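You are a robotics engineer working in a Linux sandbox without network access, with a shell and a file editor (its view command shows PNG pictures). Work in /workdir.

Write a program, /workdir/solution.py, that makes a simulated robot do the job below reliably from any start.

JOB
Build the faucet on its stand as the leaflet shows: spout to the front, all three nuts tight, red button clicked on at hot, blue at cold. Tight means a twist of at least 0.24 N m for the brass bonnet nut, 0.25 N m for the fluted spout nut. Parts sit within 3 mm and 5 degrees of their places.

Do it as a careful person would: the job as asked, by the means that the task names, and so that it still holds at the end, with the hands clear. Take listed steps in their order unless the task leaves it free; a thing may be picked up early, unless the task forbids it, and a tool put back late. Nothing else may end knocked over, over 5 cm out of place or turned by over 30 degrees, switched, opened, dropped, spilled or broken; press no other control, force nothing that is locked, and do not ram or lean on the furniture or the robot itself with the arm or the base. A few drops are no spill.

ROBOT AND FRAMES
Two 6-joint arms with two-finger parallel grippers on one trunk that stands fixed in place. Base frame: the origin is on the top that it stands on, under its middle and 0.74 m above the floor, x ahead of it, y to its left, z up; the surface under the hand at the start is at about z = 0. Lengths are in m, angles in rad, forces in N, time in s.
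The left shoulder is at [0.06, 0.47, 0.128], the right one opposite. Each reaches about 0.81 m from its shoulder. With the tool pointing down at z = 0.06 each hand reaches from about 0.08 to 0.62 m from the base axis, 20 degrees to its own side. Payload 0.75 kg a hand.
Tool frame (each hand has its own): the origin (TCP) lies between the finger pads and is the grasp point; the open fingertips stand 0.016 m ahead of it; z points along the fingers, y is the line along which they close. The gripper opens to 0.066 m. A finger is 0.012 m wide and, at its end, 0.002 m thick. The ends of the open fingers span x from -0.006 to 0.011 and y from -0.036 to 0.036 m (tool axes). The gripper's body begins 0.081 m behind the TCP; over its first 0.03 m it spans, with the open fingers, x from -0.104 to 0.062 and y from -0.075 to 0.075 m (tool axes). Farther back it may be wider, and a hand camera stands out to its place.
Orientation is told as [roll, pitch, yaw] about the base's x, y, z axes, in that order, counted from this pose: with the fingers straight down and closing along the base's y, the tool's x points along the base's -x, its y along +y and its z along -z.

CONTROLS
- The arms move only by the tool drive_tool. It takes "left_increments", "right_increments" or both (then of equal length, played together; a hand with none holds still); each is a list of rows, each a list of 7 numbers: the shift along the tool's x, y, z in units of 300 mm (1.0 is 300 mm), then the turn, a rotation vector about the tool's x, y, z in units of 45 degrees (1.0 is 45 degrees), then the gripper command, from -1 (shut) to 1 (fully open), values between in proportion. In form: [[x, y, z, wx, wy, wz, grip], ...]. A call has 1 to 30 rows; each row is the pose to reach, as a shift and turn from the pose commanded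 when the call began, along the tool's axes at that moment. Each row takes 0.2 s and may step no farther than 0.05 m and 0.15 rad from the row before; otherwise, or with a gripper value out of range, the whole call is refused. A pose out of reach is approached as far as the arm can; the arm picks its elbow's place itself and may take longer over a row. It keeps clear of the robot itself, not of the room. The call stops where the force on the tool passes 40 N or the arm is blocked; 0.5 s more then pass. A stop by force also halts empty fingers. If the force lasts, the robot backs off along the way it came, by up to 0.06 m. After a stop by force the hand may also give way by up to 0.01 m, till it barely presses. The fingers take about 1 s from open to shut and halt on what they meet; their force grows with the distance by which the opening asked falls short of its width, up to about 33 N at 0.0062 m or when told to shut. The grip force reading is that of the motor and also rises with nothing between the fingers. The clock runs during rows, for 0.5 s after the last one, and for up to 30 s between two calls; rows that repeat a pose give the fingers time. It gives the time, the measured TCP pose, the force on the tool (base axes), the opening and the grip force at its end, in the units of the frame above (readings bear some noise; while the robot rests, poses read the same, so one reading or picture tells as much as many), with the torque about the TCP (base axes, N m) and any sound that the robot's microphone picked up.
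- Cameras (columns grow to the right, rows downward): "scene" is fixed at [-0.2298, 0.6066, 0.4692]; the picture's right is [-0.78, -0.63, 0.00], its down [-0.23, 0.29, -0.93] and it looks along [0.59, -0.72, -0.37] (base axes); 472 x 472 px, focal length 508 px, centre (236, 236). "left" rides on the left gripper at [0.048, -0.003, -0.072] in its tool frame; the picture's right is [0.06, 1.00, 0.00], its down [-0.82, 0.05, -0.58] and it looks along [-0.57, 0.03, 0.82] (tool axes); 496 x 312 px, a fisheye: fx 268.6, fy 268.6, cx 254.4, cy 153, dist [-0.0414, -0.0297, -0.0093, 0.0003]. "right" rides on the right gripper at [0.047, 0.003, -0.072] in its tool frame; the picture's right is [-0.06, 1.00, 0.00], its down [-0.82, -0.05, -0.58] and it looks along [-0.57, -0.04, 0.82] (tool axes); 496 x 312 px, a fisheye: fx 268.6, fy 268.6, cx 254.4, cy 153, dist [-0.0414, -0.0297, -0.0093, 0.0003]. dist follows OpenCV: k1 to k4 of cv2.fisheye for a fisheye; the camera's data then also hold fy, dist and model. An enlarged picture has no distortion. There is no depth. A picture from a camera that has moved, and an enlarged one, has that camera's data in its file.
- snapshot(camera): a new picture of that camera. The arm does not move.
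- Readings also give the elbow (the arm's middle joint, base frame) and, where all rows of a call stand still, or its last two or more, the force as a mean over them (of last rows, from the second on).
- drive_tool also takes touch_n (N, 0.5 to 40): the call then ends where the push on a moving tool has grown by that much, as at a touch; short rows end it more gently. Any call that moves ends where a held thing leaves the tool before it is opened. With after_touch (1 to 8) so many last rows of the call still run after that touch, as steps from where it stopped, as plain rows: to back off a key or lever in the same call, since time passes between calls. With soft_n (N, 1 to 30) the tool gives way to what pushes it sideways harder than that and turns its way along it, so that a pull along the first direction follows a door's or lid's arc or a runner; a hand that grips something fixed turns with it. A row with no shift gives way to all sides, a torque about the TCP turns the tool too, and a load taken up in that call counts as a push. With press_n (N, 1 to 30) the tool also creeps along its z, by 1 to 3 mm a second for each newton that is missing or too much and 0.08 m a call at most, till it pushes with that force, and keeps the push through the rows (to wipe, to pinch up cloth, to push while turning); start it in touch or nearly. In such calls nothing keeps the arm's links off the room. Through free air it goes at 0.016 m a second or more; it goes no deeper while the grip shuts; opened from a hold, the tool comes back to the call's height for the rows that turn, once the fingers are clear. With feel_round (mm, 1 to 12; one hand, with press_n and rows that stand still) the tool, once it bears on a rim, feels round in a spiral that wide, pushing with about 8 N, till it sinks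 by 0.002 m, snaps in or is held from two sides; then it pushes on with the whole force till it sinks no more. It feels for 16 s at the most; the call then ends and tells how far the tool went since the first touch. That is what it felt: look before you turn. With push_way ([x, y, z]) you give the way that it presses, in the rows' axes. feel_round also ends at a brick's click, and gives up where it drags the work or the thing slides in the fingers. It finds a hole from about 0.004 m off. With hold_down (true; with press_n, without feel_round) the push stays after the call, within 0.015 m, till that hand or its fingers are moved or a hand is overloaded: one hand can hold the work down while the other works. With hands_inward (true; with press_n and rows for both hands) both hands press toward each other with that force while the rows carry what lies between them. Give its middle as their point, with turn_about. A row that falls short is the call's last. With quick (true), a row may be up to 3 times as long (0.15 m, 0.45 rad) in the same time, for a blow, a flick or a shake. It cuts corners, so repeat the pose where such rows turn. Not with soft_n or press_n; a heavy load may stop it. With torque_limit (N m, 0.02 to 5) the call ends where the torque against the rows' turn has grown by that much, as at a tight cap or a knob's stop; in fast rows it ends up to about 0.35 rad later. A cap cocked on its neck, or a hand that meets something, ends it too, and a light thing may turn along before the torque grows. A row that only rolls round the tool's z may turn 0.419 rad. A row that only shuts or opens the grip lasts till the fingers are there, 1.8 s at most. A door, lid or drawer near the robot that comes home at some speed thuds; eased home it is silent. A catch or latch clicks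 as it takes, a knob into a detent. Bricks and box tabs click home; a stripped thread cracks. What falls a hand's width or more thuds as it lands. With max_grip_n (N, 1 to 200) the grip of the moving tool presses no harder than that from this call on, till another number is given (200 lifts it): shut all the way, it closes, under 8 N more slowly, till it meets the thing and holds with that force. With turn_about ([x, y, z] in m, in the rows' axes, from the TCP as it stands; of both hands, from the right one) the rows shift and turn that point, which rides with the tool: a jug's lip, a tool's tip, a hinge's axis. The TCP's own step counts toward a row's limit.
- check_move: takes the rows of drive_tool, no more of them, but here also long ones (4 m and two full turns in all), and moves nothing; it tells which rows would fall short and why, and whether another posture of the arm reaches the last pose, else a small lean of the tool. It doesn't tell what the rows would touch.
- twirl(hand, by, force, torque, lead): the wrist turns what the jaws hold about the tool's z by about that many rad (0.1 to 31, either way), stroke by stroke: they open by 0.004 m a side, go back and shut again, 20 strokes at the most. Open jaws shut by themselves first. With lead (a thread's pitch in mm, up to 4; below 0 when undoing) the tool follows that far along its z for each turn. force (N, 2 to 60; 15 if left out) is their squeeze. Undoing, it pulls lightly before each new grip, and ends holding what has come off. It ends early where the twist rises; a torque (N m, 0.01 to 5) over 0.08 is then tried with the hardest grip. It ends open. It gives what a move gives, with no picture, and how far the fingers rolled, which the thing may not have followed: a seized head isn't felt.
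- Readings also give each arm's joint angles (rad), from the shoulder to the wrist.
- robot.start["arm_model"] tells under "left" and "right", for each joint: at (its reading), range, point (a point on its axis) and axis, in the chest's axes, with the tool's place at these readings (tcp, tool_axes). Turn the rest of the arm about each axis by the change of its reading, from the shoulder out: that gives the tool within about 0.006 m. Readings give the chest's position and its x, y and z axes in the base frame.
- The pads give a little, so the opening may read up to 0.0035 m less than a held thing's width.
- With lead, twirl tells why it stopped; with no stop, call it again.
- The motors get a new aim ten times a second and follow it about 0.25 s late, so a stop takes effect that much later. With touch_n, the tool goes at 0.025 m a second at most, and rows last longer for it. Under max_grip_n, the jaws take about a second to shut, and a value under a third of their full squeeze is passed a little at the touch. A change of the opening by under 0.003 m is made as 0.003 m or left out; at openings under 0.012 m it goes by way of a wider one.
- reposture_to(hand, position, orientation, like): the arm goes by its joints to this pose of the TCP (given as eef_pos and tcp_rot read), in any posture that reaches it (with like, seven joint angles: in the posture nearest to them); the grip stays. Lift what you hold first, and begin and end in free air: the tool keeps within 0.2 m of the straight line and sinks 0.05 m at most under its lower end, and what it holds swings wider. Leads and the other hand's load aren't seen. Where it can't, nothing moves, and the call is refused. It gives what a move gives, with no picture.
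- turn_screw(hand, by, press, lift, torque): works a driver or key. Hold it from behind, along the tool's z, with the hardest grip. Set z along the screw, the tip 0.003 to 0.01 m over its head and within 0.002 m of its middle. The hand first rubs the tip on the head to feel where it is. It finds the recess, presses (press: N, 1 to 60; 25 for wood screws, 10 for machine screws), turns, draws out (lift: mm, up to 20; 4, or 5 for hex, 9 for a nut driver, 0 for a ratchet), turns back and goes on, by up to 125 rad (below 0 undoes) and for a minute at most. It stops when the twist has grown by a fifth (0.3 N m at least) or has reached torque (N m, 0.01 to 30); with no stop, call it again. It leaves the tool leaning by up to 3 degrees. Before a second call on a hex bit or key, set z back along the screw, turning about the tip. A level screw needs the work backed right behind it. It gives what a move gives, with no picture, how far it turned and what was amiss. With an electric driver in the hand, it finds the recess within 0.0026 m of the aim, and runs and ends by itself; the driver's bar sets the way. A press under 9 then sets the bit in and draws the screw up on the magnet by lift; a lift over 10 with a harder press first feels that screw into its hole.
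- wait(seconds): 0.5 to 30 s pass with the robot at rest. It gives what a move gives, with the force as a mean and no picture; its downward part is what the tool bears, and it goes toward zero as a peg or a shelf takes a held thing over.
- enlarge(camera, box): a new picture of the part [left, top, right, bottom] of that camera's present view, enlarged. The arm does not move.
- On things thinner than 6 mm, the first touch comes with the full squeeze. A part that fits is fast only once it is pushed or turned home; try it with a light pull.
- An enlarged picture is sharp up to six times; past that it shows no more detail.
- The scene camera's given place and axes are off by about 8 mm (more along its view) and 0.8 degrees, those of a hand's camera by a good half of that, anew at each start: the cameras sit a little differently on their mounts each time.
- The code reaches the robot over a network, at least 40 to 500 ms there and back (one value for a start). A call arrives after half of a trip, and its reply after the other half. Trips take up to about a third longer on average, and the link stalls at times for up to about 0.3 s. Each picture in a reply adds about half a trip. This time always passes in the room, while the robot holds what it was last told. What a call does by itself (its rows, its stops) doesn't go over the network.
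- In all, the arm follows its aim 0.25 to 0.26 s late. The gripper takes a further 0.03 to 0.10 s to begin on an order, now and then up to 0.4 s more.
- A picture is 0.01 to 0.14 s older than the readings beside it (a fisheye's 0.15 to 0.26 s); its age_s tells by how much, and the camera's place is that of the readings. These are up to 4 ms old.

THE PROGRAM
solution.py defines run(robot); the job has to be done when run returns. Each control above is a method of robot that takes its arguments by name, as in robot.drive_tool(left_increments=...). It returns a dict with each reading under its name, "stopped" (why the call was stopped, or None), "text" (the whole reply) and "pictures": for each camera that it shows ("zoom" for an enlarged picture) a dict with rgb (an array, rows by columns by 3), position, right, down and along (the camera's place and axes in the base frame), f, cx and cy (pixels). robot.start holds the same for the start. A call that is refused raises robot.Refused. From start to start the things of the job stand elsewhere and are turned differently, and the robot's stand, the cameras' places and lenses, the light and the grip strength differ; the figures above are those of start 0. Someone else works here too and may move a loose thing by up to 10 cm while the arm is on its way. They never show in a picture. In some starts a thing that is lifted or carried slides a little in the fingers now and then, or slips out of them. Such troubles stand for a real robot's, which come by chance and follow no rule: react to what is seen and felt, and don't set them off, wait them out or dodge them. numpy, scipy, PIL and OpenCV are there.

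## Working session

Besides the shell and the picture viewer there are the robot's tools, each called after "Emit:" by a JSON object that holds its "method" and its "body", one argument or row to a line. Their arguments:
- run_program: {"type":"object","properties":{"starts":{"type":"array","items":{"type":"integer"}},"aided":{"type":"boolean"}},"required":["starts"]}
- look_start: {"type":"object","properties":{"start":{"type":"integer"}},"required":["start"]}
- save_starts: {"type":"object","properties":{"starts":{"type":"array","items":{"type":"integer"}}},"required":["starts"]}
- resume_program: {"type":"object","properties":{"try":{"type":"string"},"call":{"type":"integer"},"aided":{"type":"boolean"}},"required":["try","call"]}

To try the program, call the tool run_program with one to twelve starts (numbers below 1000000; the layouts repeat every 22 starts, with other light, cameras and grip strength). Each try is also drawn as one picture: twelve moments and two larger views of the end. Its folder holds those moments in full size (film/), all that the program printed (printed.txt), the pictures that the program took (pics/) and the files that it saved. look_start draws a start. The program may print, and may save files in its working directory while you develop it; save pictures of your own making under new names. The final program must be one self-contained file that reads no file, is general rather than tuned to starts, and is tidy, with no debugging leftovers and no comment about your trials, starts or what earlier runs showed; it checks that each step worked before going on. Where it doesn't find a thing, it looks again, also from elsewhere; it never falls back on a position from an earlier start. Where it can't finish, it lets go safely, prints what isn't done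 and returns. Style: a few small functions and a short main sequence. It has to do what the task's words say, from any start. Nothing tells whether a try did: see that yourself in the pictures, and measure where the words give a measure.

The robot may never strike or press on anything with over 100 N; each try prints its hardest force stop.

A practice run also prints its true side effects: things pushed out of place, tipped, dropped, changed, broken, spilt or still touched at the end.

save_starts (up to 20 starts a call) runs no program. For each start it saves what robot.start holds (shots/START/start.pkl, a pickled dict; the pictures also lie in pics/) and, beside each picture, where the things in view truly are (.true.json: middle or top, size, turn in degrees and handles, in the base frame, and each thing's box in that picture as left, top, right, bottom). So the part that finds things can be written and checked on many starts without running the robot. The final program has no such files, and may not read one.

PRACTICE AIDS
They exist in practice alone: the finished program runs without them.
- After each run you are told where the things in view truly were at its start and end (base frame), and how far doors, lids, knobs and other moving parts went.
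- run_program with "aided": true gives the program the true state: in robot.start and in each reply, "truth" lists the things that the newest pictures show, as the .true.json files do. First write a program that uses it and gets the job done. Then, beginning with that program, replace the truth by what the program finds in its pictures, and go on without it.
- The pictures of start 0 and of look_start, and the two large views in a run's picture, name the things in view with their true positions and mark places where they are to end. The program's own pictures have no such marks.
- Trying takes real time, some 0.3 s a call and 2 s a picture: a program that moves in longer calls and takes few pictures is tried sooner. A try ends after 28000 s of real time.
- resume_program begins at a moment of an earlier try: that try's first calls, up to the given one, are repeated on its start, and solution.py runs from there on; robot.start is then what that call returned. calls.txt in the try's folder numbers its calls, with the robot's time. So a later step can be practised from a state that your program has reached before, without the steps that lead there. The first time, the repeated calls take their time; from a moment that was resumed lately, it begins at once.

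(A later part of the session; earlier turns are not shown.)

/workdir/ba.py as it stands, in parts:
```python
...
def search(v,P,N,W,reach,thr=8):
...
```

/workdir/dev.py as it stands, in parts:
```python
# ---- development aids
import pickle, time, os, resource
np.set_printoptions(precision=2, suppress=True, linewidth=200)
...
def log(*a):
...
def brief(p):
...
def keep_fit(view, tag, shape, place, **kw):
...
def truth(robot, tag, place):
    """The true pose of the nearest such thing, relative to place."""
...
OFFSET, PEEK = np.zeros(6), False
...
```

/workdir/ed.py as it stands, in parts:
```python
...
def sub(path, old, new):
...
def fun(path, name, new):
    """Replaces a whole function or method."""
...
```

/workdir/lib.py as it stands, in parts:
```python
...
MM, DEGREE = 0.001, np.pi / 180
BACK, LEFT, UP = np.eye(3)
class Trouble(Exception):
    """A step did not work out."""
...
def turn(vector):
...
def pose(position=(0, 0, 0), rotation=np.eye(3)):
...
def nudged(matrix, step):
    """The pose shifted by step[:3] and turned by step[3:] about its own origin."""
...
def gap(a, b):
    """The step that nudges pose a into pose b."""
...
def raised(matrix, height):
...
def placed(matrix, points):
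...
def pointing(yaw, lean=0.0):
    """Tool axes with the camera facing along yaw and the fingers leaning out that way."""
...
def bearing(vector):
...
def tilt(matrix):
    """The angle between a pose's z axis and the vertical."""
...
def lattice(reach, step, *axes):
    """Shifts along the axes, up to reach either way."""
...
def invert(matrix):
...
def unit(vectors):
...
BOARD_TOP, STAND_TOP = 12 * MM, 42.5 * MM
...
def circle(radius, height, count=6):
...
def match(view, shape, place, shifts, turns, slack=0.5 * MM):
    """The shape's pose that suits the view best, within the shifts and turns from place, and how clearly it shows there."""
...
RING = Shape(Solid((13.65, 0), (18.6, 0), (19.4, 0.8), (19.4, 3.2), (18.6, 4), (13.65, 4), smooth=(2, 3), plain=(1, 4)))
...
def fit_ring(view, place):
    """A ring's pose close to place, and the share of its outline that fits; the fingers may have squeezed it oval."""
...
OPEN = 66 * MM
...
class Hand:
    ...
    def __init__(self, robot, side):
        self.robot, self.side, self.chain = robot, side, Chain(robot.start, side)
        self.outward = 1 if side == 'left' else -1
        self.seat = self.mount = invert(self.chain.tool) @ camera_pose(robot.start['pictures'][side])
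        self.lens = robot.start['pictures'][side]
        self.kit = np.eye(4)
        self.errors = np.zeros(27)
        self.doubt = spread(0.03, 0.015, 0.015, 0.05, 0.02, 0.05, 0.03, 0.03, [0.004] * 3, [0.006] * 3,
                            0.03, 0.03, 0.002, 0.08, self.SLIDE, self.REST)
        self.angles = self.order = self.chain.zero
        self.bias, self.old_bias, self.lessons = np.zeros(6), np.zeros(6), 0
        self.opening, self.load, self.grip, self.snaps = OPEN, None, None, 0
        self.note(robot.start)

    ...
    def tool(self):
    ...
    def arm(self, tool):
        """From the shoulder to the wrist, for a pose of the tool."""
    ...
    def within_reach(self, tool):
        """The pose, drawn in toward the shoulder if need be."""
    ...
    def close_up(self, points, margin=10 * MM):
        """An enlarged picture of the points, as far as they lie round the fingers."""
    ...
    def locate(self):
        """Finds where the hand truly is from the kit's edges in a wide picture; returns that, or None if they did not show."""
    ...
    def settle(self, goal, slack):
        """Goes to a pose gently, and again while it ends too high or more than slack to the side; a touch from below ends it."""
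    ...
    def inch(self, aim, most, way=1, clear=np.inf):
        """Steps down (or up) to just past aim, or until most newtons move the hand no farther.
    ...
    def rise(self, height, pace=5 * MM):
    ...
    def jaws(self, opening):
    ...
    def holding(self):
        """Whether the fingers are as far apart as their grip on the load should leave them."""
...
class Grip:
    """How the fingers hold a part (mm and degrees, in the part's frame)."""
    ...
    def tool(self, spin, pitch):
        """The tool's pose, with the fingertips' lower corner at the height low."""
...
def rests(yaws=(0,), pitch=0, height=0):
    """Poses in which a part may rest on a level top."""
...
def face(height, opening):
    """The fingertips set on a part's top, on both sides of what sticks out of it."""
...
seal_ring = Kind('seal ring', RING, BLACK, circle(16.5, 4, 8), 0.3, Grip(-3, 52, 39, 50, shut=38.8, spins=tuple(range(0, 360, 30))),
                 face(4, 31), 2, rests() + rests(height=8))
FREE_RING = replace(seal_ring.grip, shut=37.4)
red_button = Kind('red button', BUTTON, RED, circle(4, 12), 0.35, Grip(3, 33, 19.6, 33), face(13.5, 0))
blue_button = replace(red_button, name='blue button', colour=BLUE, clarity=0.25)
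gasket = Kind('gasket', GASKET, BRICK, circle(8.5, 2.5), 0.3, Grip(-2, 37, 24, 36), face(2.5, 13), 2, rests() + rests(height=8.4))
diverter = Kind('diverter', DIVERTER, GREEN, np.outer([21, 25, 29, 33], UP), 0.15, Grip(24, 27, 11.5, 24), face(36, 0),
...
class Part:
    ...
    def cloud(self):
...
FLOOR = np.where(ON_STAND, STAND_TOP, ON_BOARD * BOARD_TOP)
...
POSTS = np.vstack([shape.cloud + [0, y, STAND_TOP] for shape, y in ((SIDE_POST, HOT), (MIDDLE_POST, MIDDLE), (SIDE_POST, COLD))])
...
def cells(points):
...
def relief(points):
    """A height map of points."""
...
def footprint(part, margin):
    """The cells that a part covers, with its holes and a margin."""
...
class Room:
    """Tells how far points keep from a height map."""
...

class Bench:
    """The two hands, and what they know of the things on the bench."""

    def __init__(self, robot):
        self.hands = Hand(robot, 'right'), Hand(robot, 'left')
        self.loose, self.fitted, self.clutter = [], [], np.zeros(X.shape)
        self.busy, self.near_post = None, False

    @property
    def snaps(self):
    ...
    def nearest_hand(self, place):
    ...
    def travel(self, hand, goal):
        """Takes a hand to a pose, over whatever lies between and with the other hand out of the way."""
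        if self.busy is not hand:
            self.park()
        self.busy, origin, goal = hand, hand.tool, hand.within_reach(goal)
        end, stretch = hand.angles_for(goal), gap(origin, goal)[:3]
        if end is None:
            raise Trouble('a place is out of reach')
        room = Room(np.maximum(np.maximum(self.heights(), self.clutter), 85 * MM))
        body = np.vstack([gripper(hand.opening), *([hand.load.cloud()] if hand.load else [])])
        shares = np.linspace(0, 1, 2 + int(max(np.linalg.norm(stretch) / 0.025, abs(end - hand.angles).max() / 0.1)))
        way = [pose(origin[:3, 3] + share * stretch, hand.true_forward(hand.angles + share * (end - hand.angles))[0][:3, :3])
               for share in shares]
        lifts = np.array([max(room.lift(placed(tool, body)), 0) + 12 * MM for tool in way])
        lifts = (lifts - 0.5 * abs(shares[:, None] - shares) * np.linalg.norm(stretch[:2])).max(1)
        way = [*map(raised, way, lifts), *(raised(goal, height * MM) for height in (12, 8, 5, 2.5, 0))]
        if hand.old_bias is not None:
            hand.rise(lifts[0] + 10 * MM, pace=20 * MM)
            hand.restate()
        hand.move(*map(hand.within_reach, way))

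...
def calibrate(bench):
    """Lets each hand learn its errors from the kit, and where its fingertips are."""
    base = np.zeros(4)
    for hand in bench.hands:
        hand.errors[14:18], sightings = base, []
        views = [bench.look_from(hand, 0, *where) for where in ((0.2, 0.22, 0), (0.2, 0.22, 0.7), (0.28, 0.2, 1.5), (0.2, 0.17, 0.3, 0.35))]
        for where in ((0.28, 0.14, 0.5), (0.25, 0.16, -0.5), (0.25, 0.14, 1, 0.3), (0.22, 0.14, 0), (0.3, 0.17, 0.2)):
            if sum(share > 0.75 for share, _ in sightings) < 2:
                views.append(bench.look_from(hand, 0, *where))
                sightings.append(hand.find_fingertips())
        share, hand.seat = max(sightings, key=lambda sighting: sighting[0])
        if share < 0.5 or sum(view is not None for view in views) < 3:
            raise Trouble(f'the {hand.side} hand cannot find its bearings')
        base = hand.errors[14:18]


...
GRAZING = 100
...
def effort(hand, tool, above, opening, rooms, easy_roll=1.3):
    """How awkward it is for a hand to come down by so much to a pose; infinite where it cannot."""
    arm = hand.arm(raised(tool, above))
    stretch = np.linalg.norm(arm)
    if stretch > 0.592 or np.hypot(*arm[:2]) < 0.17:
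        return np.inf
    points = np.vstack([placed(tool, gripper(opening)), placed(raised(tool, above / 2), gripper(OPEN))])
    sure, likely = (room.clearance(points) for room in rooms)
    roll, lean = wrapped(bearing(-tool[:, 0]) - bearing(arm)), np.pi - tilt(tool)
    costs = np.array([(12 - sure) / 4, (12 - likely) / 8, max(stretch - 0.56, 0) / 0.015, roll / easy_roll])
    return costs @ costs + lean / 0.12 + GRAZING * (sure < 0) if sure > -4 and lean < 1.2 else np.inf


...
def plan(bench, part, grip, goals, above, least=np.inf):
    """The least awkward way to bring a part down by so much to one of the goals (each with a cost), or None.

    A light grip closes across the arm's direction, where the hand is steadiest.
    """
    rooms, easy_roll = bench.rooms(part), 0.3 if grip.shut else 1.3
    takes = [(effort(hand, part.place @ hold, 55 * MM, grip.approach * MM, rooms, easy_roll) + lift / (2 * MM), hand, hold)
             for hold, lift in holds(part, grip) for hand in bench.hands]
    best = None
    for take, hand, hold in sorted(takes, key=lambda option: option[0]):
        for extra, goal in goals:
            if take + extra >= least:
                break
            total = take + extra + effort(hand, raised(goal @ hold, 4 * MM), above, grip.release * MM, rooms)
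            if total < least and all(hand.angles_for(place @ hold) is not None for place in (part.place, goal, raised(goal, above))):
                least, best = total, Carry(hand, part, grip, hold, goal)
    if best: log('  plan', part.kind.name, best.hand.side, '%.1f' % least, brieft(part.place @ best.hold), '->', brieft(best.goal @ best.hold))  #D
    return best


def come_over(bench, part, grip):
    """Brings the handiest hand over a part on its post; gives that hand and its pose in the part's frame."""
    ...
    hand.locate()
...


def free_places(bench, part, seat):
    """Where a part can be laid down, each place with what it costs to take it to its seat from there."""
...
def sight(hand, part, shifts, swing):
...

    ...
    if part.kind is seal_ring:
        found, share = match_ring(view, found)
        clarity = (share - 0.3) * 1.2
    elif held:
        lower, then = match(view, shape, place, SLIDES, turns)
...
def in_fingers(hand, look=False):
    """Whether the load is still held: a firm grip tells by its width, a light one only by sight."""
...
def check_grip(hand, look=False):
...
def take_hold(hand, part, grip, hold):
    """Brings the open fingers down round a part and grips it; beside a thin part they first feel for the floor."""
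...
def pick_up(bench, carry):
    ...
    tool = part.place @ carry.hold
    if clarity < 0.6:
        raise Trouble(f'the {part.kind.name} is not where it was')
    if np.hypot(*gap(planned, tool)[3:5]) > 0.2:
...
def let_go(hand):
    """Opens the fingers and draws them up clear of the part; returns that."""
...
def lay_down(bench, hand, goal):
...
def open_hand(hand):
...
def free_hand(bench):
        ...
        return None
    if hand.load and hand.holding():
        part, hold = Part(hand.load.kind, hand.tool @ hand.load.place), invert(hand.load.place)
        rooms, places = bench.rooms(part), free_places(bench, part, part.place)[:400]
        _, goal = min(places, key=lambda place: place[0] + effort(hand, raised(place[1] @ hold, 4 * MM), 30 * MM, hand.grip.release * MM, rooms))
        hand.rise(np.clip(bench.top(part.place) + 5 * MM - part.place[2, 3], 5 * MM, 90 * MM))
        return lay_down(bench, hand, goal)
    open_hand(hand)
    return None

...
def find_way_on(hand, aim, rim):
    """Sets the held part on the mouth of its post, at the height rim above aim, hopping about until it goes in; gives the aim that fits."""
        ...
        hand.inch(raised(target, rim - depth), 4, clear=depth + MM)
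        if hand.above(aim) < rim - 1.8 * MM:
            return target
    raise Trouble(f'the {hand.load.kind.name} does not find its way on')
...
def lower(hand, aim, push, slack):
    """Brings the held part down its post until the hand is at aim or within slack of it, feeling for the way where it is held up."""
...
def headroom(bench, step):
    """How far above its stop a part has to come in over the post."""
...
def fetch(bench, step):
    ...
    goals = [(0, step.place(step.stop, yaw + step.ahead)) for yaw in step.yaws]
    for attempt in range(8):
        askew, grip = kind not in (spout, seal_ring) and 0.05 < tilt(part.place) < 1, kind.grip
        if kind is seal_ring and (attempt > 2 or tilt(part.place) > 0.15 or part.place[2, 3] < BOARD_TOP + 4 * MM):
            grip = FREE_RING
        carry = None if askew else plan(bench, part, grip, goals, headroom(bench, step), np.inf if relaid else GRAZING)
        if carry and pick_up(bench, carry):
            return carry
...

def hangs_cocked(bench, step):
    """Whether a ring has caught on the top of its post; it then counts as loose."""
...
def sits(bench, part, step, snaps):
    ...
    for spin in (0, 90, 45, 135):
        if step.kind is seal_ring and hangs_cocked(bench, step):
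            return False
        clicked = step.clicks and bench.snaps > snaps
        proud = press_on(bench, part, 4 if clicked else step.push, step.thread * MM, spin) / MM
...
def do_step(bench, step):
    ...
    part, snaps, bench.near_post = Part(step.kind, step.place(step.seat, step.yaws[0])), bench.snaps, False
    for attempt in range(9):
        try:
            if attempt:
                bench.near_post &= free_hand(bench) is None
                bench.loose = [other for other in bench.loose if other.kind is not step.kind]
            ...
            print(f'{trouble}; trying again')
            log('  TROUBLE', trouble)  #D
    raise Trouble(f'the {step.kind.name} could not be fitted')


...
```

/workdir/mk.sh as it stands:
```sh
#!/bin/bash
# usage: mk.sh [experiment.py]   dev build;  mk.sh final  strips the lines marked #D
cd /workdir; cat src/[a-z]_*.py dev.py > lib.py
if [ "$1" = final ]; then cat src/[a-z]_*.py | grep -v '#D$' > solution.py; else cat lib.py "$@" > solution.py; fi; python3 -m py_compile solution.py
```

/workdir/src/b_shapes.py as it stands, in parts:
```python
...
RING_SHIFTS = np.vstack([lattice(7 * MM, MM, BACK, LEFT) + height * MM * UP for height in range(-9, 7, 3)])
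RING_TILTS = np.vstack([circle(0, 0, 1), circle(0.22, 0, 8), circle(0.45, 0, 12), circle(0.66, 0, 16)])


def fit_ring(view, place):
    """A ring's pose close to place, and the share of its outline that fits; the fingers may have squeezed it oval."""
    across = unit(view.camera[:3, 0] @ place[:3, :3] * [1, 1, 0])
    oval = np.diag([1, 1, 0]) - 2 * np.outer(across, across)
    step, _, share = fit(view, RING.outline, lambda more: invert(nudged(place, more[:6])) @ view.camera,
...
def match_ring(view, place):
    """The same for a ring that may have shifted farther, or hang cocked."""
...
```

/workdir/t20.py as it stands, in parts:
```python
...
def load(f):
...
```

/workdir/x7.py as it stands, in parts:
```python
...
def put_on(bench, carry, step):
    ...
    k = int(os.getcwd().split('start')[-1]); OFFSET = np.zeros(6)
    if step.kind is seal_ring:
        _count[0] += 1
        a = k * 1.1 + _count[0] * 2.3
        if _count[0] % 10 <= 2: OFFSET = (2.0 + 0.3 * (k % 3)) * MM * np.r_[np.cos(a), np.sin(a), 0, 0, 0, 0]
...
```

```bash
cd /workdir && cat > t33.py <<'E'
# rings hanging on the post: constrained family
import sys,glob,re,pickle,time; from lib import *
import lib
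from t20 import load
HANGS=((22, 0.5, 116.5), (31, 1.5, 116.5), (40, 3.4, 117), (48, 5, 119), (56, 6.8, 118.5), (66, 9, 117.5), (77, 11.5, 115), (89, 14.5, 105))
STARTS=[pose((out*way+height*UP)*MM, turn(angle*DEGREE*np.cross(UP,way)))@pose(-2*MM*UP) for angle,out,height in HANGS for way in circle(1,0,20)]
SH=lattice(2*MM,MM,BACK,LEFT,UP)
def find(v):
    res=[]
    for s in STARTS:
        p,c=match(v,RING,s,SH,np.zeros((1,3)),0.7*MM)
        q,sh=fit_ring(v,p); g=gap(s,q)
        if np.linalg.norm(g[:3])<3.5*MM and np.linalg.norm(g[3:])<0.2: res.append((sh,c,q))
    return max(res,key=lambda r:r[0])
n=0
for d in sorted(glob.glob('runs/06[012]_start*')):
    for l in open(d+'/dev.log'):
        m=re.search(r'pre seal ring (k\d+) \((\S+) (\S+) (\S+) y\S+ t(\S+)\).* c (\S+) TRUE d\[([^\]]*)\] z(\S+) y\S+ t(\d+)',l)
        if not m: continue
        v,dd=load(glob.glob(d+'/'+m[1]+'*.pkl')[0])
        if np.linalg.norm(dd['guess'][:3,3]-[0,0,.1145])>4e-3 or tilt(dd['guess'])>0.01: continue
        true=placed(dd['place'],2*MM*UP)/MM+np.array(m[7].split(),float); tt=min(int(m[9]),180-int(m[9]))
        hanging=true[2]>104.9 and np.hypot(*true[:2])<20 and tt>5
        n+=1
        if n%2!=int(sys.argv[1]): continue
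        t0=time.time()
        sh,c,q=find(v)
        print(d[6:8],d[-2:],m[1],'H' if hanging else '-','z%.0f t%d'%(true[2],tt),'| %.2f c%.2f t%.0f'%(sh,c,np.degrees(tilt(q))),'e%.0f'%np.linalg.norm(true-placed(q,2*MM*UP)/MM),'%.0fs'%(time.time()-t0),flush=True)
E
(python3 t33.py 0 > /tmp/o0 & python3 t33.py 1 > /tmp/o1; wait); cat /tmp/o0 /tmp/o1 | grep ' H ' | sort -k8 | awk '{printf "%s;  ", $0} NR%3==0{print ""}'; echo; cat /tmp/o0 /tmp/o1 | grep ' - ' | sort -k8 -r | head -21 | awk '{printf "%s;  ", $0} NR%3==0{print ""}'; cat /tmp/o0 /tmp/o1 | grep -c ' - '
```

```text
62 68 k044 H z115 t79 | 0.23 c0.12 t84 e10 6s;  62 67 k031 H z117 t69 | 0.24 c0.07 t54 e6 6s;  62 62 k027 H z105 t89 | 0.26 c0.13 t88 e9 5s;  
62 59 k025 H z118 t67 | 0.27 c0.09 t59 e17 6s;  61 76 k061 H z116 t41 | 0.27 c0.10 t36 e1 6s;  62 66 k025 H z119 t50 | 0.27 c0.20 t89 e22 5s;  
62 68 k045 H z106 t88 | 0.28 c0.19 t26 e17 6s;  62 63 k029 H z105 t88 | 0.28 c0.21 t37 e19 5s;  62 62 k082 H z105 t90 | 0.29 c0.19 t29 e17 5s;  
62 62 k051 H z105 t90 | 0.30 c0.22 t16 e16 6s;  62 59 k053 H z105 t88 | 0.31 c0.21 t19 e17 6s;  62 62 k067 H z105 t90 | 0.32 c0.19 t29 e17 5s;  
62 62 k083 H z105 t90 | 0.34 c0.19 t30 e17 5s;  62 62 k098 H z105 t90 | 0.34 c0.20 t28 e17 5s;  62 67 k022 H z116 t40 | 0.35 c0.17 t35 e1 6s;  
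62 61 k025 H z117 t40 | 0.37 c0.15 t34 e1 5s;  62 68 k043 H z115 t78 | 0.38 c0.11 t60 e21 6s;  62 67 k023 H z116 t41 | 0.39 c0.10 t61 e8 6s;  
62 62 k066 H z105 t90 | 0.39 c0.16 t94 e1 5s;  62 67 k024 H z116 t41 | 0.43 c0.10 t60 e9 6s;  62 61 k028 H z117 t67 | 0.49 c0.21 t63 e2 5s;  
62 62 k026 H z119 t54 | 0.50 c0.13 t52 e0 5s;  62 68 k095 H z116 t42 | 0.55 c0.25 t42 e1 6s;  62 68 k097 H z116 t42 | 0.57 c0.16 t43 e1 6s;  
62 68 k098 H z116 t42 | 0.57 c0.21 t42 e1 6s;  62 67 k025 H z116 t41 | 0.58 c0.15 t40 e1 6s;  61 76 k059 H z116 t40 | 0.58 c0.17 t40 e1 6s;  
62 68 k099 H z116 t42 | 0.58 c0.19 t43 e1 6s;  62 68 k094 H z116 t41 | 0.58 c0.21 t41 e1 6s;  62 68 k100 H z116 t42 | 0.58 c0.24 t42 e1 6s;  
61 76 k060 H z116 t38 | 0.60 c0.19 t38 e1 6s;  62 68 k096 H z116 t42 | 0.61 c0.23 t42 e1 6s;  62 68 k022 H z116 t25 | 0.62 c0.24 t25 e1 6s;  
62 63 k050 H z118 t43 | 0.62 c0.25 t43 e0 5s;  62 67 k021 H z116 t37 | 0.64 c0.13 t37 e1 6s;  62 68 k021 H z116 t25 | 0.64 c0.22 t25 e1 6s;  
61 75 k080 H z116 t35 | 0.65 c0.15 t35 e1 6s;  62 67 k028 H z116 t37 | 0.65 c0.16 t37 e1 6s;  62 67 k027 H z116 t41 | 0.65 c0.16 t41 e1 6s;  
62 67 k026 H z116 t41 | 0.65 c0.18 t41 e1 6s;  62 64 k021 H z116 t24 | 0.65 c0.37 t34 e0 5s;  62 59 k052 H z119 t52 | 0.67 c0.15 t52 e1 5s;  
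62 63 k025 H z117 t41 | 0.67 c0.17 t40 e2 5s;  62 61 k021 H z116 t27 | 0.67 c0.18 t27 e0 5s;  62 59 k049 H z116 t22 | 0.67 c0.20 t22 e0 6s;  
62 68 k025 H z119 t44 | 0.68 c0.17 t44 e1 6s;  62 59 k048 H z116 t22 | 0.68 c0.21 t22 e1 5s;  62 61 k022 H z116 t27 | 0.68 c0.21 t27 e1 5s;  
62 63 k028 H z118 t60 | 0.68 c0.23 t59 e1 5s;  60 64 k074 H z115 t19 | 0.69 c0.16 t19 e1 5s;  62 64 k053 H z119 t50 | 0.69 c0.18 t61 e5 5s;  
62 63 k022 H z115 t26 | 0.69 c0.26 t26 e1 5s;  62 64 k022 H z116 t24 | 0.69 c0.37 t34 e1 5s;  62 63 k021 H z115 t26 | 0.70 c0.25 t27 e1 5s;  
62 62 k022 H z116 t32 | 0.71 c0.13 t32 e0 5s;  62 65 k030 H z116 t30 | 0.71 c0.19 t30 e0 6s;  62 65 k031 H z116 t30 | 0.71 c0.19 t30 e1 5s;  
62 65 k033 H z116 t30 | 0.71 c0.19 t30 e1 5s;  62 62 k023 H z116 t32 | 0.72 c0.15 t32 e1 5s;  62 65 k032 H z116 t30 | 0.72 c0.19 t30 e0 5s;  
62 65 k027 H z116 t30 | 0.72 c0.19 t30 e1 5s;  62 65 k028 H z116 t30 | 0.72 c0.19 t30 e1 5s;  62 65 k034 H z116 t30 | 0.72 c0.19 t30 e1 6s;  
62 66 k022 H z115 t26 | 0.72 c0.23 t27 e1 5s;  62 65 k029 H z116 t30 | 0.73 c0.18 t30 e1 5s;  62 60 k052 H z115 t25 | 0.73 c0.28 t25 e1 5s;  
62 62 k047 H z119 t48 | 0.74 c0.16 t47 e1 6s;  62 66 k021 H z115 t26 | 0.74 c0.22 t27 e1 6s;  62 69 k025 H z119 t52 | 0.74 c0.31 t52 e1 6s;  
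61 76 k058 H z116 t32 | 0.75 c0.13 t32 e2 7s;  62 60 k051 H z115 t25 | 0.75 c0.26 t25 e1 5s;  62 63 k049 H z118 t43 | 0.75 c0.28 t44 e2 5s;  
61 75 k052 H z116 t38 | 0.76 c0.25 t39 e1 6s;  62 63 k051 H z116 t41 | 0.76 c0.27 t43 e1 5s;  62 69 k022 H z115 t26 | 0.76 c0.36 t27 e1 6s;  
61 76 k055 H z116 t32 | 0.77 c0.23 t32 e1 6s;  62 68 k090 H z116 t27 | 0.77 c0.26 t27 e1 6s;  62 63 k048 H z118 t43 | 0.77 c0.28 t44 e1 5s;  
62 64 k049 H z116 t28 | 0.78 c0.18 t28 e1 5s;  62 69 k021 H z115 t26 | 0.78 c0.34 t26 e1 6s;  60 68 k035 H z116 t27 | 0.78 c0.36 t26 e2 5s;  
62 64 k050 H z116 t28 | 0.79 c0.22 t28 e1 5s;  62 68 k089 H z116 t27 | 0.80 c0.33 t27 e1 6s;  61 75 k047 H z116 t30 | 0.81 c0.31 t30 e1 6s;  
61 75 k044 H z116 t24 | 0.81 c0.33 t23 e2 6s;  62 67 k078 H z117 t66 | 0.82 c0.19 t66 e1 6s;  62 67 k052 H z116 t30 | 0.82 c0.25 t31 e1 6s;  
62 62 k049 H z119 t43 | 0.82 c0.25 t44 e1 6s;  62 62 k048 H z119 t45 | 0.82 c0.25 t45 e1 6s;  62 60 k045 H z116 t23 | 0.82 c0.34 t23 e1 5s;  
62 62 k046 H z119 t48 | 0.83 c0.20 t48 e1 5s;  61 76 k050 H z116 t40 | 0.83 c0.30 t39 e1 6s;  61 76 k051 H z116 t40 | 0.84 c0.30 t39 e1 6s;  
62 65 k021 H z116 t25 | 0.84 c0.32 t25 e1 5s;  62 67 k053 H z116 t30 | 0.84 c0.32 t31 e1 6s;  61 75 k043 H z116 t24 | 0.84 c0.33 t23 e2 6s;  
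61 76 k054 H z116 t40 | 0.85 c0.31 t40 e2 7s;  62 59 k022 H z116 t37 | 0.85 c0.34 t37 e0 6s;  62 60 k046 H z116 t23 | 0.85 c0.36 t23 e1 5s;  
62 63 k054 H z115 t77 | 0.86 c0.20 t77 e1 5s;  62 64 k029 H z119 t53 | 0.86 c0.21 t54 e1 5s;  62 64 k025 H z117 t41 | 0.86 c0.27 t42 e1 5s;  
62 65 k022 H z116 t25 | 0.86 c0.37 t25 e1 5s;  62 60 k022 H z116 t22 | 0.87 c0.35 t22 e1 5s;  62 59 k021 H z116 t37 | 0.88 c0.34 t37 e1 6s;  
62 58 k022 H z116 t29 | 0.88 c0.37 t29 e0 6s;  62 60 k055 H z118 t63 | 0.89 c0.22 t63 e1 5s;  62 60 k021 H z116 t22 | 0.89 c0.36 t22 e0 6s;  
62 58 k021 H z116 t29 | 0.89 c0.38 t28 e0 6s;  
60 62 k050 - z58 t0 | 0.83 c0.14 t61 e63 5s;  62 69 k051 - z46 t6 | 0.81 c0.16 t62 e74 6s;  60 65 k082 - z58 t0 | 0.79 c0.13 t61 e63 5s;  
62 60 k026 - z44 t0 | 0.71 c0.14 t61 e76 6s;  62 68 k047 - z44 t0 | 0.63 c0.10 t60 e88 6s;  60 68 k061 - z105 t3 | 0.61 c0.20 t60 e17 5s;  
60 58 k035 - z58 t0 | 0.60 c0.14 t60 e61 5s;  61 73 k078 - z58 t0 | 0.57 c0.33 t76 e59 6s;  60 60 k056 - z58 t0 | 0.48 c0.10 t59 e59 5s;  
61 72 k035 - z58 t0 | 0.47 c0.17 t73 e58 5s;  61 70 k050 - z58 t0 | 0.46 c0.11 t73 e59 5s;  61 80 k043 - z105 t3 | 0.39 c0.25 t12 e11 6s;  
61 71 k043 - z105 t3 | 0.38 c0.26 t15 e12 5s;  61 71 k035 - z58 t0 | 0.38 c0.14 t73 e59 5s;  61 74 k043 - z105 t3 | 0.37 c0.20 t34 e11 6s;  
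61 78 k044 - z105 t3 | 0.36 c0.26 t15 e9 6s;  60 59 k073 - z105 t3 | 0.36 c0.24 t18 e13 5s;  61 72 k085 - z105 t3 | 0.36 c0.21 t16 e10 5s;  
61 81 k087 - z105 t3 | 0.36 c0.19 t42 e15 6s;  60 62 k058 - z105 t3 | 0.36 c0.18 t40 e13 5s;  61 73 k139 - z105 t3 | 0.35 c0.28 t31 e11 6s;  
68
```

```bash
cd /workdir && cat > e1.py <<'E'
from ed import *
# ---- b
s=open('src/b_shapes.py').read()
s=s.replace('''circle(0.66, 0, 16)])
''','''circle(0.66, 0, 16)])
# A ring may hang on the top of the middle post. For each tilt: how far out and how high its middle then is.
RING_HANGS = [pose((out * way + height * UP) * MM, turn(angle * DEGREE * np.cross(UP, way))) @ pose(-2 * MM * UP)
              for angle, out, height in ((22, 0.5, 116.5), (31, 1.5, 116.5), (40, 3.4, 117), (48, 5, 119), (56, 6.8, 118.5),
                                         (66, 9, 117.5), (77, 11.5, 115))
              for way in circle(1, 0, 20)]
''')
s=s.rstrip('\n')+'''


def match_hanging_ring(view):
    """The pose of a ring that hangs on the top of the middle post, or None; seen edge-on, it cannot be told."""
    best, least = None, 0.47
    for start in RING_HANGS:
        if unit(view.eye - start[:3, 3]) @ start[:3, 2] > 0.3:
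            place, _ = match(view, RING, start, lattice(2 * MM, MM, BACK, LEFT, UP), np.zeros((1, 3)), 0.7 * MM)
            place, share = fit_ring(view, place)
            shift, swing = np.linalg.norm(gap(start, place).reshape(2, 3), axis=1)
            if share > least and shift < 3.5 * MM and swing < 0.2 and tilt(place) > 16 * DEGREE:
                best, least = place, share
    return best
'''
open('src/b_shapes.py','w').write(s)
# ---- c
sub('c',"self.opening, self.load, self.grip, self.snaps = OPEN, None, None, 0","self.opening, self.load, self.grip, self.snaps, self.mishaps = OPEN, None, None, 0, []")
# ---- d
sub('d',"""                 face(4, 31), 2, rests() + rests(height=8))
FREE_RING = replace(seal_ring.grip, shut=37.4)
""","""                 face(4, 31), 2, rests() + rests(height=8))
# A ring stays round only in a light grip, in a firmer one while it is round the diverter, or held by its wall.
RING_ON_POST = replace(seal_ring.grip, shut=37.4, spins=Grip.spins, pitches=tuple(range(-56, 57, 8)))
RING_BY_WALL = Grip(0.8, 17, 5.5, 14, aside=16, pitches=(0, 4, -4, 8, -8))
""")
# ---- f
fun('f','rooms','''
    def rooms(self, part, place=None):
        """What surely, and what may be in the way of the fingers that handle a part; a post at the place is not."""
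        heights = self.heights(without=part)
        if place is not None and relief(POSTS)[cells(place[:3, 3])]:
            heights[np.hypot(X - place[0, 3], Y - place[1, 3]) < 24 * MM] = 0
        return Room(heights), Room(np.maximum(heights, self.clutter * ~footprint(part, 6 * MM)))
''')
sub('f',"""        way = [*map(raised, way, lifts), *(raised(goal, height * MM) for height in (12, 8, 5, 2.5, 0))]
""","""        way = [*map(raised, way, lifts), *(raised(goal, height) for height in DESCENT[DESCENT <= lifts[-1]])]
""")
sub('f',"""class Bench:
""","""DESCENT = np.array([50, 35, 22, 12, 8, 5, 2.5, 0]) * MM


class Bench:
""")
sub('f',"""    return costs @ costs + lean / 0.12 + GRAZING * (sure < 0) if sure > -4 and lean < 1.2 else np.inf
""","""    mishaps = sum(abs(tool - other)[:3, :3].max() < 0.3 and abs(tool - other)[:2, 3].max() < 20 * MM for other in hand.mishaps)
    return costs @ costs + lean / 0.12 + 4 * mishaps + GRAZING * (sure < 0) if sure > -4 and lean < 1.2 else np.inf
""")
sub('f',"""    rooms, easy_roll = bench.rooms(part), 0.3 if grip.shut else 1.3
""","""    if not goals:
        return None
    rooms, there, easy_roll = bench.rooms(part, part.place), bench.rooms(part, goals[0][1]), 0.3 if grip.shut else 1.3
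""")
sub('f',"raised(goal @ hold, 4 * MM), above, grip.release * MM, rooms)\n            if total","raised(goal @ hold, 4 * MM), above, grip.release * MM, there)\n            if total")
fun('f','come_over','''
def hover(bench, hand, part, grip, hold):
    """Brings a hand over a part on its post, with the fingers ready."""
    tool, hand.opening = part.place @ hold, OPEN * 0.6
    bench.travel(hand, raised(tool, max(bench.top(part.place) + 26 * MM - tool[2, 3], 25 * MM)))
    hand.locate()
    hand.jaws(grip.approach * MM)
    hand.settle(hand.within_reach(raised(tool, hand.above(tool) - 5 * MM)), 0.8 * MM)


def come_over(bench, part, grip):
    """The same for the handiest hand; gives that hand and its pose in the part's frame."""
    rooms = bench.rooms(part, part.place)
    options = [(effort(hand, part.place @ hold, 25 * MM, grip.approach * MM, rooms)
                + (np.linalg.norm(gap(hand.tool, part.place @ hold)[3:]) if hand is bench.busy else 4), hand, hold)
               for hold, _ in holds(part, grip) for hand in bench.hands]
    _, hand, hold = min(options, key=lambda option: option[0])
    hover(bench, hand, part, grip, hold)
    return hand, hold
''')
# ---- g
sub('g',"""        found, share = match_ring(view, found)
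        clarity = (share - 0.3) * 1.2
""","""        found, share = match_ring(view, found)
        found, clarity = found if share > 0.42 else place, share / 0.7 * seal_ring.clarity
""")
sub('g',"""    if clarity < 0.6:
        raise""","""    if clarity < 0.6 and grip is not RING_BY_WALL:
        raise""")
sub('g',"""    if hand.load and hand.holding():
        part, hold = Part(hand.load.kind, hand.tool @ hand.load.place), invert(hand.load.place)
        rooms, places = bench.rooms(part), free_places(bench, part, part.place)[:400]
        _, goal = min(places, key=lambda place: place[0] + effort(hand, raised(place[1] @ hold, 4 * MM), 30 * MM, hand.grip.release * MM, rooms))
        hand.rise(np.clip(bench.top(part.place) + 5 * MM - part.place[2, 3], 5 * MM, 90 * MM))
        return lay_down(bench, hand, goal)
    open_hand(hand)
""","""    if hand.load and in_fingers(hand):
        part, hold = Part(hand.load.kind, hand.tool @ hand.load.place), invert(hand.load.place)
        rooms, least, best = bench.rooms(part), np.inf, None
        for cost, goal in free_places(bench, part, part.place):
            if cost < least and (total := cost + effort(hand, raised(goal @ hold, 4 * MM), 30 * MM, hand.grip.release * MM, rooms)) < least:
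                least, best = total, goal
        if best is not None:
            hand.rise(np.clip(bench.top(part.place) + 5 * MM - part.place[2, 3], 5 * MM, 90 * MM))
            return lay_down(bench, hand, best)
    open_hand(hand)
""")
sub('g',"""        if hand.above(aim) < rim - 1.8 * MM:
            return target""","""        if hand.above(aim) < rim - 1.8 * MM or hand.grip is RING_BY_WALL:
            return target""")
# ---- h
sub('h',"""    for attempt in range(8):
        askew, grip = kind not in (spout, seal_ring) and 0.05 < tilt(part.place) < 1, kind.grip
        if kind is seal_ring and (attempt > 2 or tilt(part.place) > 0.15 or part.place[2, 3] < BOARD_TOP + 4 * MM):
            grip = FREE_RING
""","""    for attempt in range(8):
        askew, grip = kind not in (spout, seal_ring) and 0.05 < tilt(part.place) < 1, kind.grip
        if kind is seal_ring:
            on_peg = part.cloud()[:, 2].min() > FLOOR[cells(part.place[:3, 3])] + 4 * MM
            grip = replace(grip, shut=grip.shut - attempt % 4 / 10) if on_peg else RING_BY_WALL
""")
fun('h','put_on','''
def set_on(hand, goal, step, above):
    """Sets the part that the hand holds over its post on that post; returns it as it was let go."""
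    hand.locate()
    check_grip(hand, look=True)
    aim = goal @ invert(hand.load.place)
    aim = nudged(aim, OFFSET)  #D
    hand.settle(raised(aim, above), 0.6 * MM)
    lower(hand, find_way_on(hand, aim, (step.rim - step.stop) * MM), step.push, step.slack * MM)
    return let_go(hand)


def put_on(bench, carry, step):
    hand, above, bench.near_post = carry.hand, headroom(bench, step), True
    bench.travel(hand, raised(carry.goal, above) @ invert(hand.load.place))
    return set_on(hand, carry.goal, step, above - 3 * MM)
''')
fun('h','hangs_cocked','''
def hanging_ring(bench, step):
    """Looks at the top of the post from two sides; gives the ring that has caught there, or None."""
    top = step.place(step.rim)
    hand = bench.busy or bench.nearest_hand(top)
    for side in (-1.3, 1.3):
        hand.opening = OPEN
        bench.travel(hand, pose(top[:3, 3] + 45 * MM * UP, pointing(bearing(hand.arm(top)) + side)))
        hand.locate()
        view = hand.close_up(placed(top, RING.cloud), 14 * MM)
        place = match_hanging_ring(view)
        log('   hang?', keep_fit(view, 'hang', RING, top if place is None else place), place is not None and brief(place), truth(hand.robot, 'x seal ring', top if place is None else place))  #D
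        if place is not None:
            return Part(seal_ring, place)
    return None


def level_ring(bench, step):
    """For as long as a ring hangs cocked on its post: takes it by its sides, levels it round the diverter and sets it on anew."""
    for _ in range(6):
        ring = hanging_ring(bench, step)
        if ring is None:
            return
        carry = plan(bench, ring, RING_ON_POST, [(0, step.place(step.stop))], 10 * MM)
        if carry is None:
            break
        hand, above = carry.hand, 4.5 * MM
        hover(bench, hand, ring, carry.grip, carry.hold)
        take_hold(hand, ring, carry.grip, carry.hold)
        try:
            hand.settle(raised(carry.goal, above) @ invert(hand.load.place), MM)
            set_on(hand, carry.goal, step, above)
        except Trouble:
            log('  LEVELLING FAILED', traceback.format_exc()[-100:])  #D
            open_hand(hand)
    raise Trouble('the seal ring hangs on the top of its post')
''')
sub('h',"""        if step.kind is seal_ring and hangs_cocked(bench, step):
            return False
""","""        if step.kind is seal_ring:
            level_ring(bench, step)
""")
sub('h',"""    for attempt in range(9):
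        try:
            if attempt:
                bench.near_post""","""    for hand in bench.hands:
        hand.mishaps.clear()
    for attempt in range(9):
        try:
            if attempt:
                bench.near_post""")
sub('h',"""            log('  TROUBLE', trouble)  #D
    raise Trouble(f'the {step.kind.name} could not be fitted')""","""            log('  TROUBLE', trouble)  #D
            bench.busy.mishaps.append(bench.busy.tool)
    raise Trouble(f'the {step.kind.name} could not be fitted')""")
E
python3 e1.py && sed -i 's/^import pickle, time, os, resource/import pickle, time, os, resource, traceback/' dev.py && ./mk.sh && python3 t4.py 0 1 2 3 4 5 6 7 8 9 10 11 12 13 14 15 16 17 18 19 20 21 2>&1 | cut -c1-150 | awk '/^[0-9]+ /{printf "\n%s ", $0; next} {printf "| %s %s %s %s ", $2,$3,$4,$5}'
```

```text
0 9.2s | (-104.0 321.0 2.1 y-155 
1 10.5s 
2 11.5s | spout left 11.7 (149.0 | (-115.0 313.0 1.6 y-15 
3 10.8s | (30.0 371.0 2.1 y83 
4 14.5s | spout left 11.7 (149.0 | handle left 10.7 (31.2 
5 11.9s | spout left 11.7 (149.0 
6 9.2s 
7 11.7s | spout left 11.7 (149.0 
8 9.4s 
9 12.8s | spout left 11.7 (149.0 | (-103.0 278.0 2.1 y-170 
10 11.6s | (32.0 365.0 2.1 y-92 
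11 14.6s | spout left 11.7 (149.0 
12 10.1s | (-100.0 249.0 2.1 y-176 
13 13.4s | diverter right 23.0 (120.3 | diverter right 14.1 (-121.8 
14 13.0s | spout left 11.7 (149.0 | (-101.0 251.0 2.1 y91 
15 11.2s 
16 12.2s | spout left 11.7 (149.0 
17 9.1s 
18 9.2s 
19 9.1s 
20 11.6s | spout left 11.7 (149.0 
21 12.4s | spout left 11.7 (149.0 
```

```bash
cd /workdir && cat > e2.py <<'E'
from ed import *
sub('g',"""        if hand.above(aim) < rim - 1.8 * MM or hand.grip is RING_BY_WALL:""","""        if hand.above(aim) < rim - 1.8 * MM:""")
sub('h',"""    lower(hand, find_way_on(hand, aim, (step.rim - step.stop) * MM), step.push, step.slack * MM)
""","""    if hand.grip is RING_BY_WALL:
        hand.inch(raised(aim, 3 * MM), 4, clear=0)
    else:
        lower(hand, find_way_on(hand, aim, (step.rim - step.stop) * MM), step.push, step.slack * MM)
""")
sub('h',"hand = bench.busy or bench.nearest_hand(top)","hand = bench.nearest_hand(top)")
sub('d',"Grip(0.8, 17, 5.5, 14,","Grip(0.8, 17, 5.5, 12.5,")
E
python3 e2.py; ./mk.sh; for d in runs/05[5-9]_start* runs/06[01]_start*; do awk -v d=${d#runs/} '/^== STEP/{s=$3" "$4} /TROUBLE|left the|slid|thud|fell/ && !/ slide \[/{print d,s,$0}' $d/dev.log 2>/dev/null | cut -c1-170 | head -5; done | head -70
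```

```text
055_start105     #174 drive_tool: stopped in row 8 (right hand): the held thing left the tool; the commanded pose is now the measured one
055_start105     #178 drive_tool: stopped in row 5 (right hand): the held thing left the tool; the commanded pose is now the measured one
055_start105  TROUBLE the right hand was stopped: stopped in row 5 (right hand): the held thing left the tool; the commanded pose is now the measured one
055_start105     #210 drive_tool: stopped in row 10 (right hand): the held thing left the tool; the commanded pose is now the measured one
055_start105     #233 drive_tool: stopped in row 9 (right hand): the held thing left the tool; the commanded pose is now the measured one
055_start106     #172 drive_tool: stopped in row 11 (right hand): the held thing left the tool; the commanded pose is now the measured one
055_start106     #176 drive_tool: stopped in row 5 (right hand): the held thing left the tool; the commanded pose is now the measured one
055_start106  TROUBLE the right hand was stopped: stopped in row 5 (right hand): the held thing left the tool; the commanded pose is now the measured one
055_start106     #231 drive_tool: stopped in row 10 (right hand): the held thing left the tool; the commanded pose is now the measured one
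055_start106  TROUBLE the right hand was stopped: stopped in row 10 (right hand): the held thing left the tool; the commanded pose is now the measured one
055_start107  TROUBLE not on the peg (array([ 1. , -3.8,  4. ]), 'z', [0.018, 0.033], 'size', [0.039, 0.039, 0.004], 'yaw', -106.0, 'tilt', 16)
055_start107     #237 drive_tool: stopped in row 1 (right hand): the held thing left the tool; the commanded pose is now the measured one
055_start107     #259 drive_tool: stopped in row 12 (right hand): the held thing left the tool; the commanded pose is now the measured one
055_start107  TROUBLE not on the peg (array([ 1.2, -1.9,  4. ]), 'z', [0.018, 0.033], 'size', [0.039, 0.039, 0.004], 'yaw', -90.0, 'tilt', 16)
056_start25    TROUBLE the seal ring does not go home
056_start25    TROUBLE the seal ring does not go home
056_start25    TROUBLE the seal ring does not go home
056_start25    TROUBLE the seal ring does not go home
056_start25    TROUBLE the seal ring does not go home
056_start29    TROUBLE the seal ring does not go home
056_start29    TROUBLE the seal ring does not go home
057_start33    TROUBLE the deck plate does not go on
057_start33    TROUBLE the seal ring does not go home
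057_start33    TROUBLE the seal ring does not go home
057_start33    TROUBLE the seal ring does not go home
057_start33    TROUBLE the seal ring does not go home
057_start34    TROUBLE the deck plate cannot be reached
057_start34    TROUBLE the deck plate cannot be reached
057_start38     #237 drive_tool: stopped in row 1 (right hand): the held thing left the tool; the commanded pose is now the measured one
057_start38     #250 drive_tool: stopped in row 1 (right hand): the held thing left the tool; the commanded pose is now the measured one
057_start41    TROUBLE the deck plate is not where it was
057_start41    TROUBLE the deck plate cannot be reached
057_start41    TROUBLE the deck plate cannot be reached
057_start41    TROUBLE the deck plate cannot be reached
057_start41    TROUBLE the deck plate cannot be reached
058_start44 5 bonnet    slid? 0.25 -> 0.31 [ 0.9  1.6 -2.9]
058_start44 6 bonnet    slid? 0.27 -> 0.30 [ 0.3 -0.4 -1.7]
058_start44 7 diverter   TROUBLE the diverter does not go on
058_start44 8 seal    slid? 0.27 -> 0.31 [-0.9 -0.7  0.9]
058_start44 10 seal    slid? -0.01 -> 0.08 [ -1.2  -0.6 -10.5]
058_start45 1 cartridge    slid? 0.30 -> 0.35 [  0.2  -1.3 -10.7]
058_start45 2 cartridge    slid? 0.37 -> 0.44 [ 0.2  0.  -7.6]
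058_start45 5 bonnet    slid? 0.26 -> 0.33 [ 0.4  0.1 -2.2]
058_start45 6 bonnet    slid? 0.24 -> 0.30 [ 0.5 -0.4 -2.9]
058_start45 7 diverter   TROUBLE the diverter does not go on
058_start46 1 cartridge    slid? 0.26 -> 0.29 [ 0.8  0.5 -3.5]
058_start46 5 bonnet    slid? 0.27 -> 0.34 [ 1.   0.9 -3.2]
058_start46 6 bonnet    slid? 0.14 -> 0.26 [ 0.5 -0.5 -4.8]
058_start46 7 diverter   TROUBLE the diverter does not go on
058_start46 14 handle   TROUBLE the left hand was stopped: stopped in row 5 (left hand): the force on the tool passed its limit at 41 N (the readings are from after the s
058_start47 0 deck   TROUBLE the deck plate is not where it was
058_start47 5 bonnet    slid? 0.28 -> 0.33 [ 0.6  0.4 -1.9]
058_start47 14 handle   TROUBLE the left hand was stopped: stopped in row 8 (left hand): the force on the tool passed its limit at 50 N (the readings are from after the s
058_start47 15 handle   TROUBLE the right hand was stopped: stopped in row 8 (right hand): the force on the tool passed its limit at 52 N (the readings are from after the
058_start47 17 blue   TROUBLE the blue button is not where it was
058_start48 5 bonnet    slid? 0.31 -> 0.36 [ 0.5  0.1 -2.5]
058_start48 6 bonnet    slid? 0.24 -> 0.28 [ 0.4 -0.4 -1.2]
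058_start48 10 seal    slid? 0.23 -> 0.35 [-0.2  0.  -4.5]
058_start48 11 spout    slid? 0.30 -> 0.34 [ 0.3  0.  -1.3]
058_start48 13 dome   TROUBLE the dome does not go on
058_start49 0 deck    #74 drive_tool: stopped in row 5 (right hand): the held thing left the tool; the commanded pose is now the measured one
058_start49 0 deck   TROUBLE the right hand was stopped: stopped in row 5 (right hand): the held thing left the tool; the commanded pose is now the measured one
058_start49 0 deck    slid? 0.17 -> 0.55 [-0.1 -2.5 -3.5]
058_start49 3 gasket    #316 drive_tool: stopped in row 2 (left hand): the held thing left the tool; the commanded pose is now the measured one
058_start49 3 gasket   TROUBLE the left hand was stopped: stopped in row 2 (left hand): the held thing left the tool; the commanded pose is now the measured one
058_start50 7 diverter   TROUBLE the diverter does not go on
058_start50 8 seal   TROUBLE the seal ring is not where it was
058_start50 8 seal   TROUBLE the seal ring is not in the fingers
058_start50 8 seal   TROUBLE the seal ring does not go home
058_start50 8 seal   TROUBLE the seal ring does not go home
```

```bash
cd /workdir && for d in runs/05[89]_start* runs/06[01]_start*; do awk -v d=${d#runs/} '/^== STEP/{s=$3" "$4} /TROUBLE|held thing left|thud/{ if (s!=last || n<3) print d,s,$0; n=(s==last)?n+1:0; last=s}' $d/dev.log 2>/dev/null | sed -e 's/the commanded pose.*//; s/drive_tool: stopped in//; s/(the readings.*//' | cut -c1-130 | grep -v "TROUBLE the .* hand was stopped.*held" | head -8; done | grep -v "^058_start4[4-8]" | head -70; grep -il "slip" runs/06[01]_start7*/* 2>/dev/null | head
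```

```text
058_start49 0 deck    #74  row 5 (right hand): the held thing left the tool; 
058_start49 3 gasket    #316  row 2 (left hand): the held thing left the tool; 
058_start49 3 gasket    #403  row 2 (right hand): the held thing left the tool; 
058_start49 4 gasket   TROUBLE no gasket is to be seen
058_start49 4 gasket   TROUBLE no gasket is to be seen
058_start49 4 gasket   TROUBLE no gasket is to be seen
058_start49 4 gasket   TROUBLE no gasket is to be seen
058_start49 6 bonnet   TROUBLE the bonnet nut does not go on
058_start50 7 diverter   TROUBLE the diverter does not go on
058_start50 8 seal   TROUBLE the seal ring is not where it was
058_start50 8 seal   TROUBLE the seal ring is not in the fingers
058_start50 8 seal   TROUBLE the seal ring does not go home
058_start50 8 seal   TROUBLE the seal ring does not go home
058_start50 9 spout   TROUBLE the spout does not go on
058_start50 9 spout   TROUBLE the spout is not on its post
058_start50 9 spout   TROUBLE no spout is to be seen
058_start51 15 handle   TROUBLE the right hand was stopped: stopped in row 5 (right hand): the force on the tool passed its limit 
058_start53 15 handle   TROUBLE something keeps the fingers from the handle
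058_start53 15 handle   TROUBLE the right hand was stopped: stopped in row 6 (right hand): the force on the tool passed its limit 
058_start53 17 blue   TROUBLE the blue button is not where it was
058_start53 17 blue   TROUBLE the blue button is not where it was
058_start53 17 blue   TROUBLE the blue button is not where it was
058_start53 17 blue   TROUBLE the blue button is not where it was
058_start54 7 diverter   TROUBLE the diverter is not in the fingers
058_start54 7 diverter   TROUBLE the diverter cannot be reached
058_start54 7 diverter   TROUBLE the diverter cannot be reached
058_start54 7 diverter   TROUBLE the diverter cannot be reached
058_start55 10 seal   TROUBLE the seal ring does not come along
058_start55 10 seal   TROUBLE the seal ring is not where it was
058_start55 10 seal   TROUBLE the seal ring is not where it was
058_start55 10 seal   TROUBLE the seal ring is not in the fingers
058_start55 15 handle   TROUBLE the right hand was stopped: stopped in row 5 (right hand): the force on the tool passed its limit 
059_start56 8 seal   TROUBLE the seal ring is not in the fingers
059_start56 8 seal   TROUBLE something keeps the fingers from the seal ring
059_start57 9 spout    #745  row 18 (right hand): the held thing left the tool; 
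059_start57 10 seal   TROUBLE the seal ring is not in the fingers
059_start57 11 spout   TROUBLE the spout nut is not in the fingers
059_start57 14 handle    #1174  row 6 (left hand): the held thing left the tool; 
060_start58 12 dome   TROUBLE the dome is not where it was
060_start59 5 bonnet   TROUBLE the bonnet nut is not where it was
060_start59 6 bonnet    #516  row 7 (left hand): the held thing left the tool; 
060_start60 8 seal    #705  row 2 (right hand): the held thing left the tool; 
060_start60 10 seal   TROUBLE the seal ring is not in the fingers
060_start62 2 cartridge   TROUBLE the cartridge is not in the fingers
060_start64 8 seal   TROUBLE the seal ring is not in the fingers
060_start64 8 seal    #773  row 7 (right hand): the held thing left the tool; 
060_start65 5 bonnet   TROUBLE the bonnet nut is not where it was
060_start65 5 bonnet    #418  row 7 (right hand): the held thing left the tool; 
060_start65 6 bonnet   TROUBLE a nut jams
060_start65 6 bonnet   TROUBLE the fingers missed the bonnet nut
060_start65 8 seal   TROUBLE the seal ring is not in the fingers
060_start65 11 spout    #1186  row 4 (right hand): the held thing left the tool; 
060_start67 7 diverter   TROUBLE the left hand was stopped: stopped in row 7 (left hand): the force on the tool passed its limit a
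060_start67 10 seal    #897  row 2 (right hand): the held thing left the tool; 
060_start67 14 handle   TROUBLE something keeps the fingers from the handle
060_start68 8 seal    #717  row 1 (right hand): the held thing left the tool; 
060_start68 8 seal   TROUBLE the seal ring is not in the fingers
060_start68 8 seal   TROUBLE the seal ring does not go home
060_start68 8 seal   TROUBLE the seal ring does not go home
060_start68 10 seal   TROUBLE the seal ring is not where it was
060_start68 14 handle   TROUBLE something keeps the fingers from the handle
060_start69 7 diverter   TROUBLE the diverter is not where it was
060_start69 7 diverter   TROUBLE the diverter is not in the fingers
060_start69 7 diverter   TROUBLE the diverter is not in the fingers
060_start69 7 diverter   TROUBLE the diverter is not in the fingers
061_start70 6 bonnet   TROUBLE the bonnet nut is not where it was
061_start72 10 seal    #865  row 2 (right hand): the held thing left the tool; 
061_start72 10 seal   TROUBLE the seal ring is not in the fingers
061_start73 0 deck   TROUBLE the deck plate is not where it was
061_start73 8 seal    #807  row 3 (right hand): the held thing left the tool; 
runs/061_start70/cp00.pkl
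runs/061_start70/cp01.pkl
runs/061_start70/cp02.pkl
runs/061_start70/cp03.pkl
runs/061_start70/cp04.pkl
runs/061_start70/cp05.pkl
runs/061_start70/cp06.pkl
runs/061_start70/cp07.pkl
runs/061_start70/cp08.pkl
runs/061_start70/cp09.pkl
```

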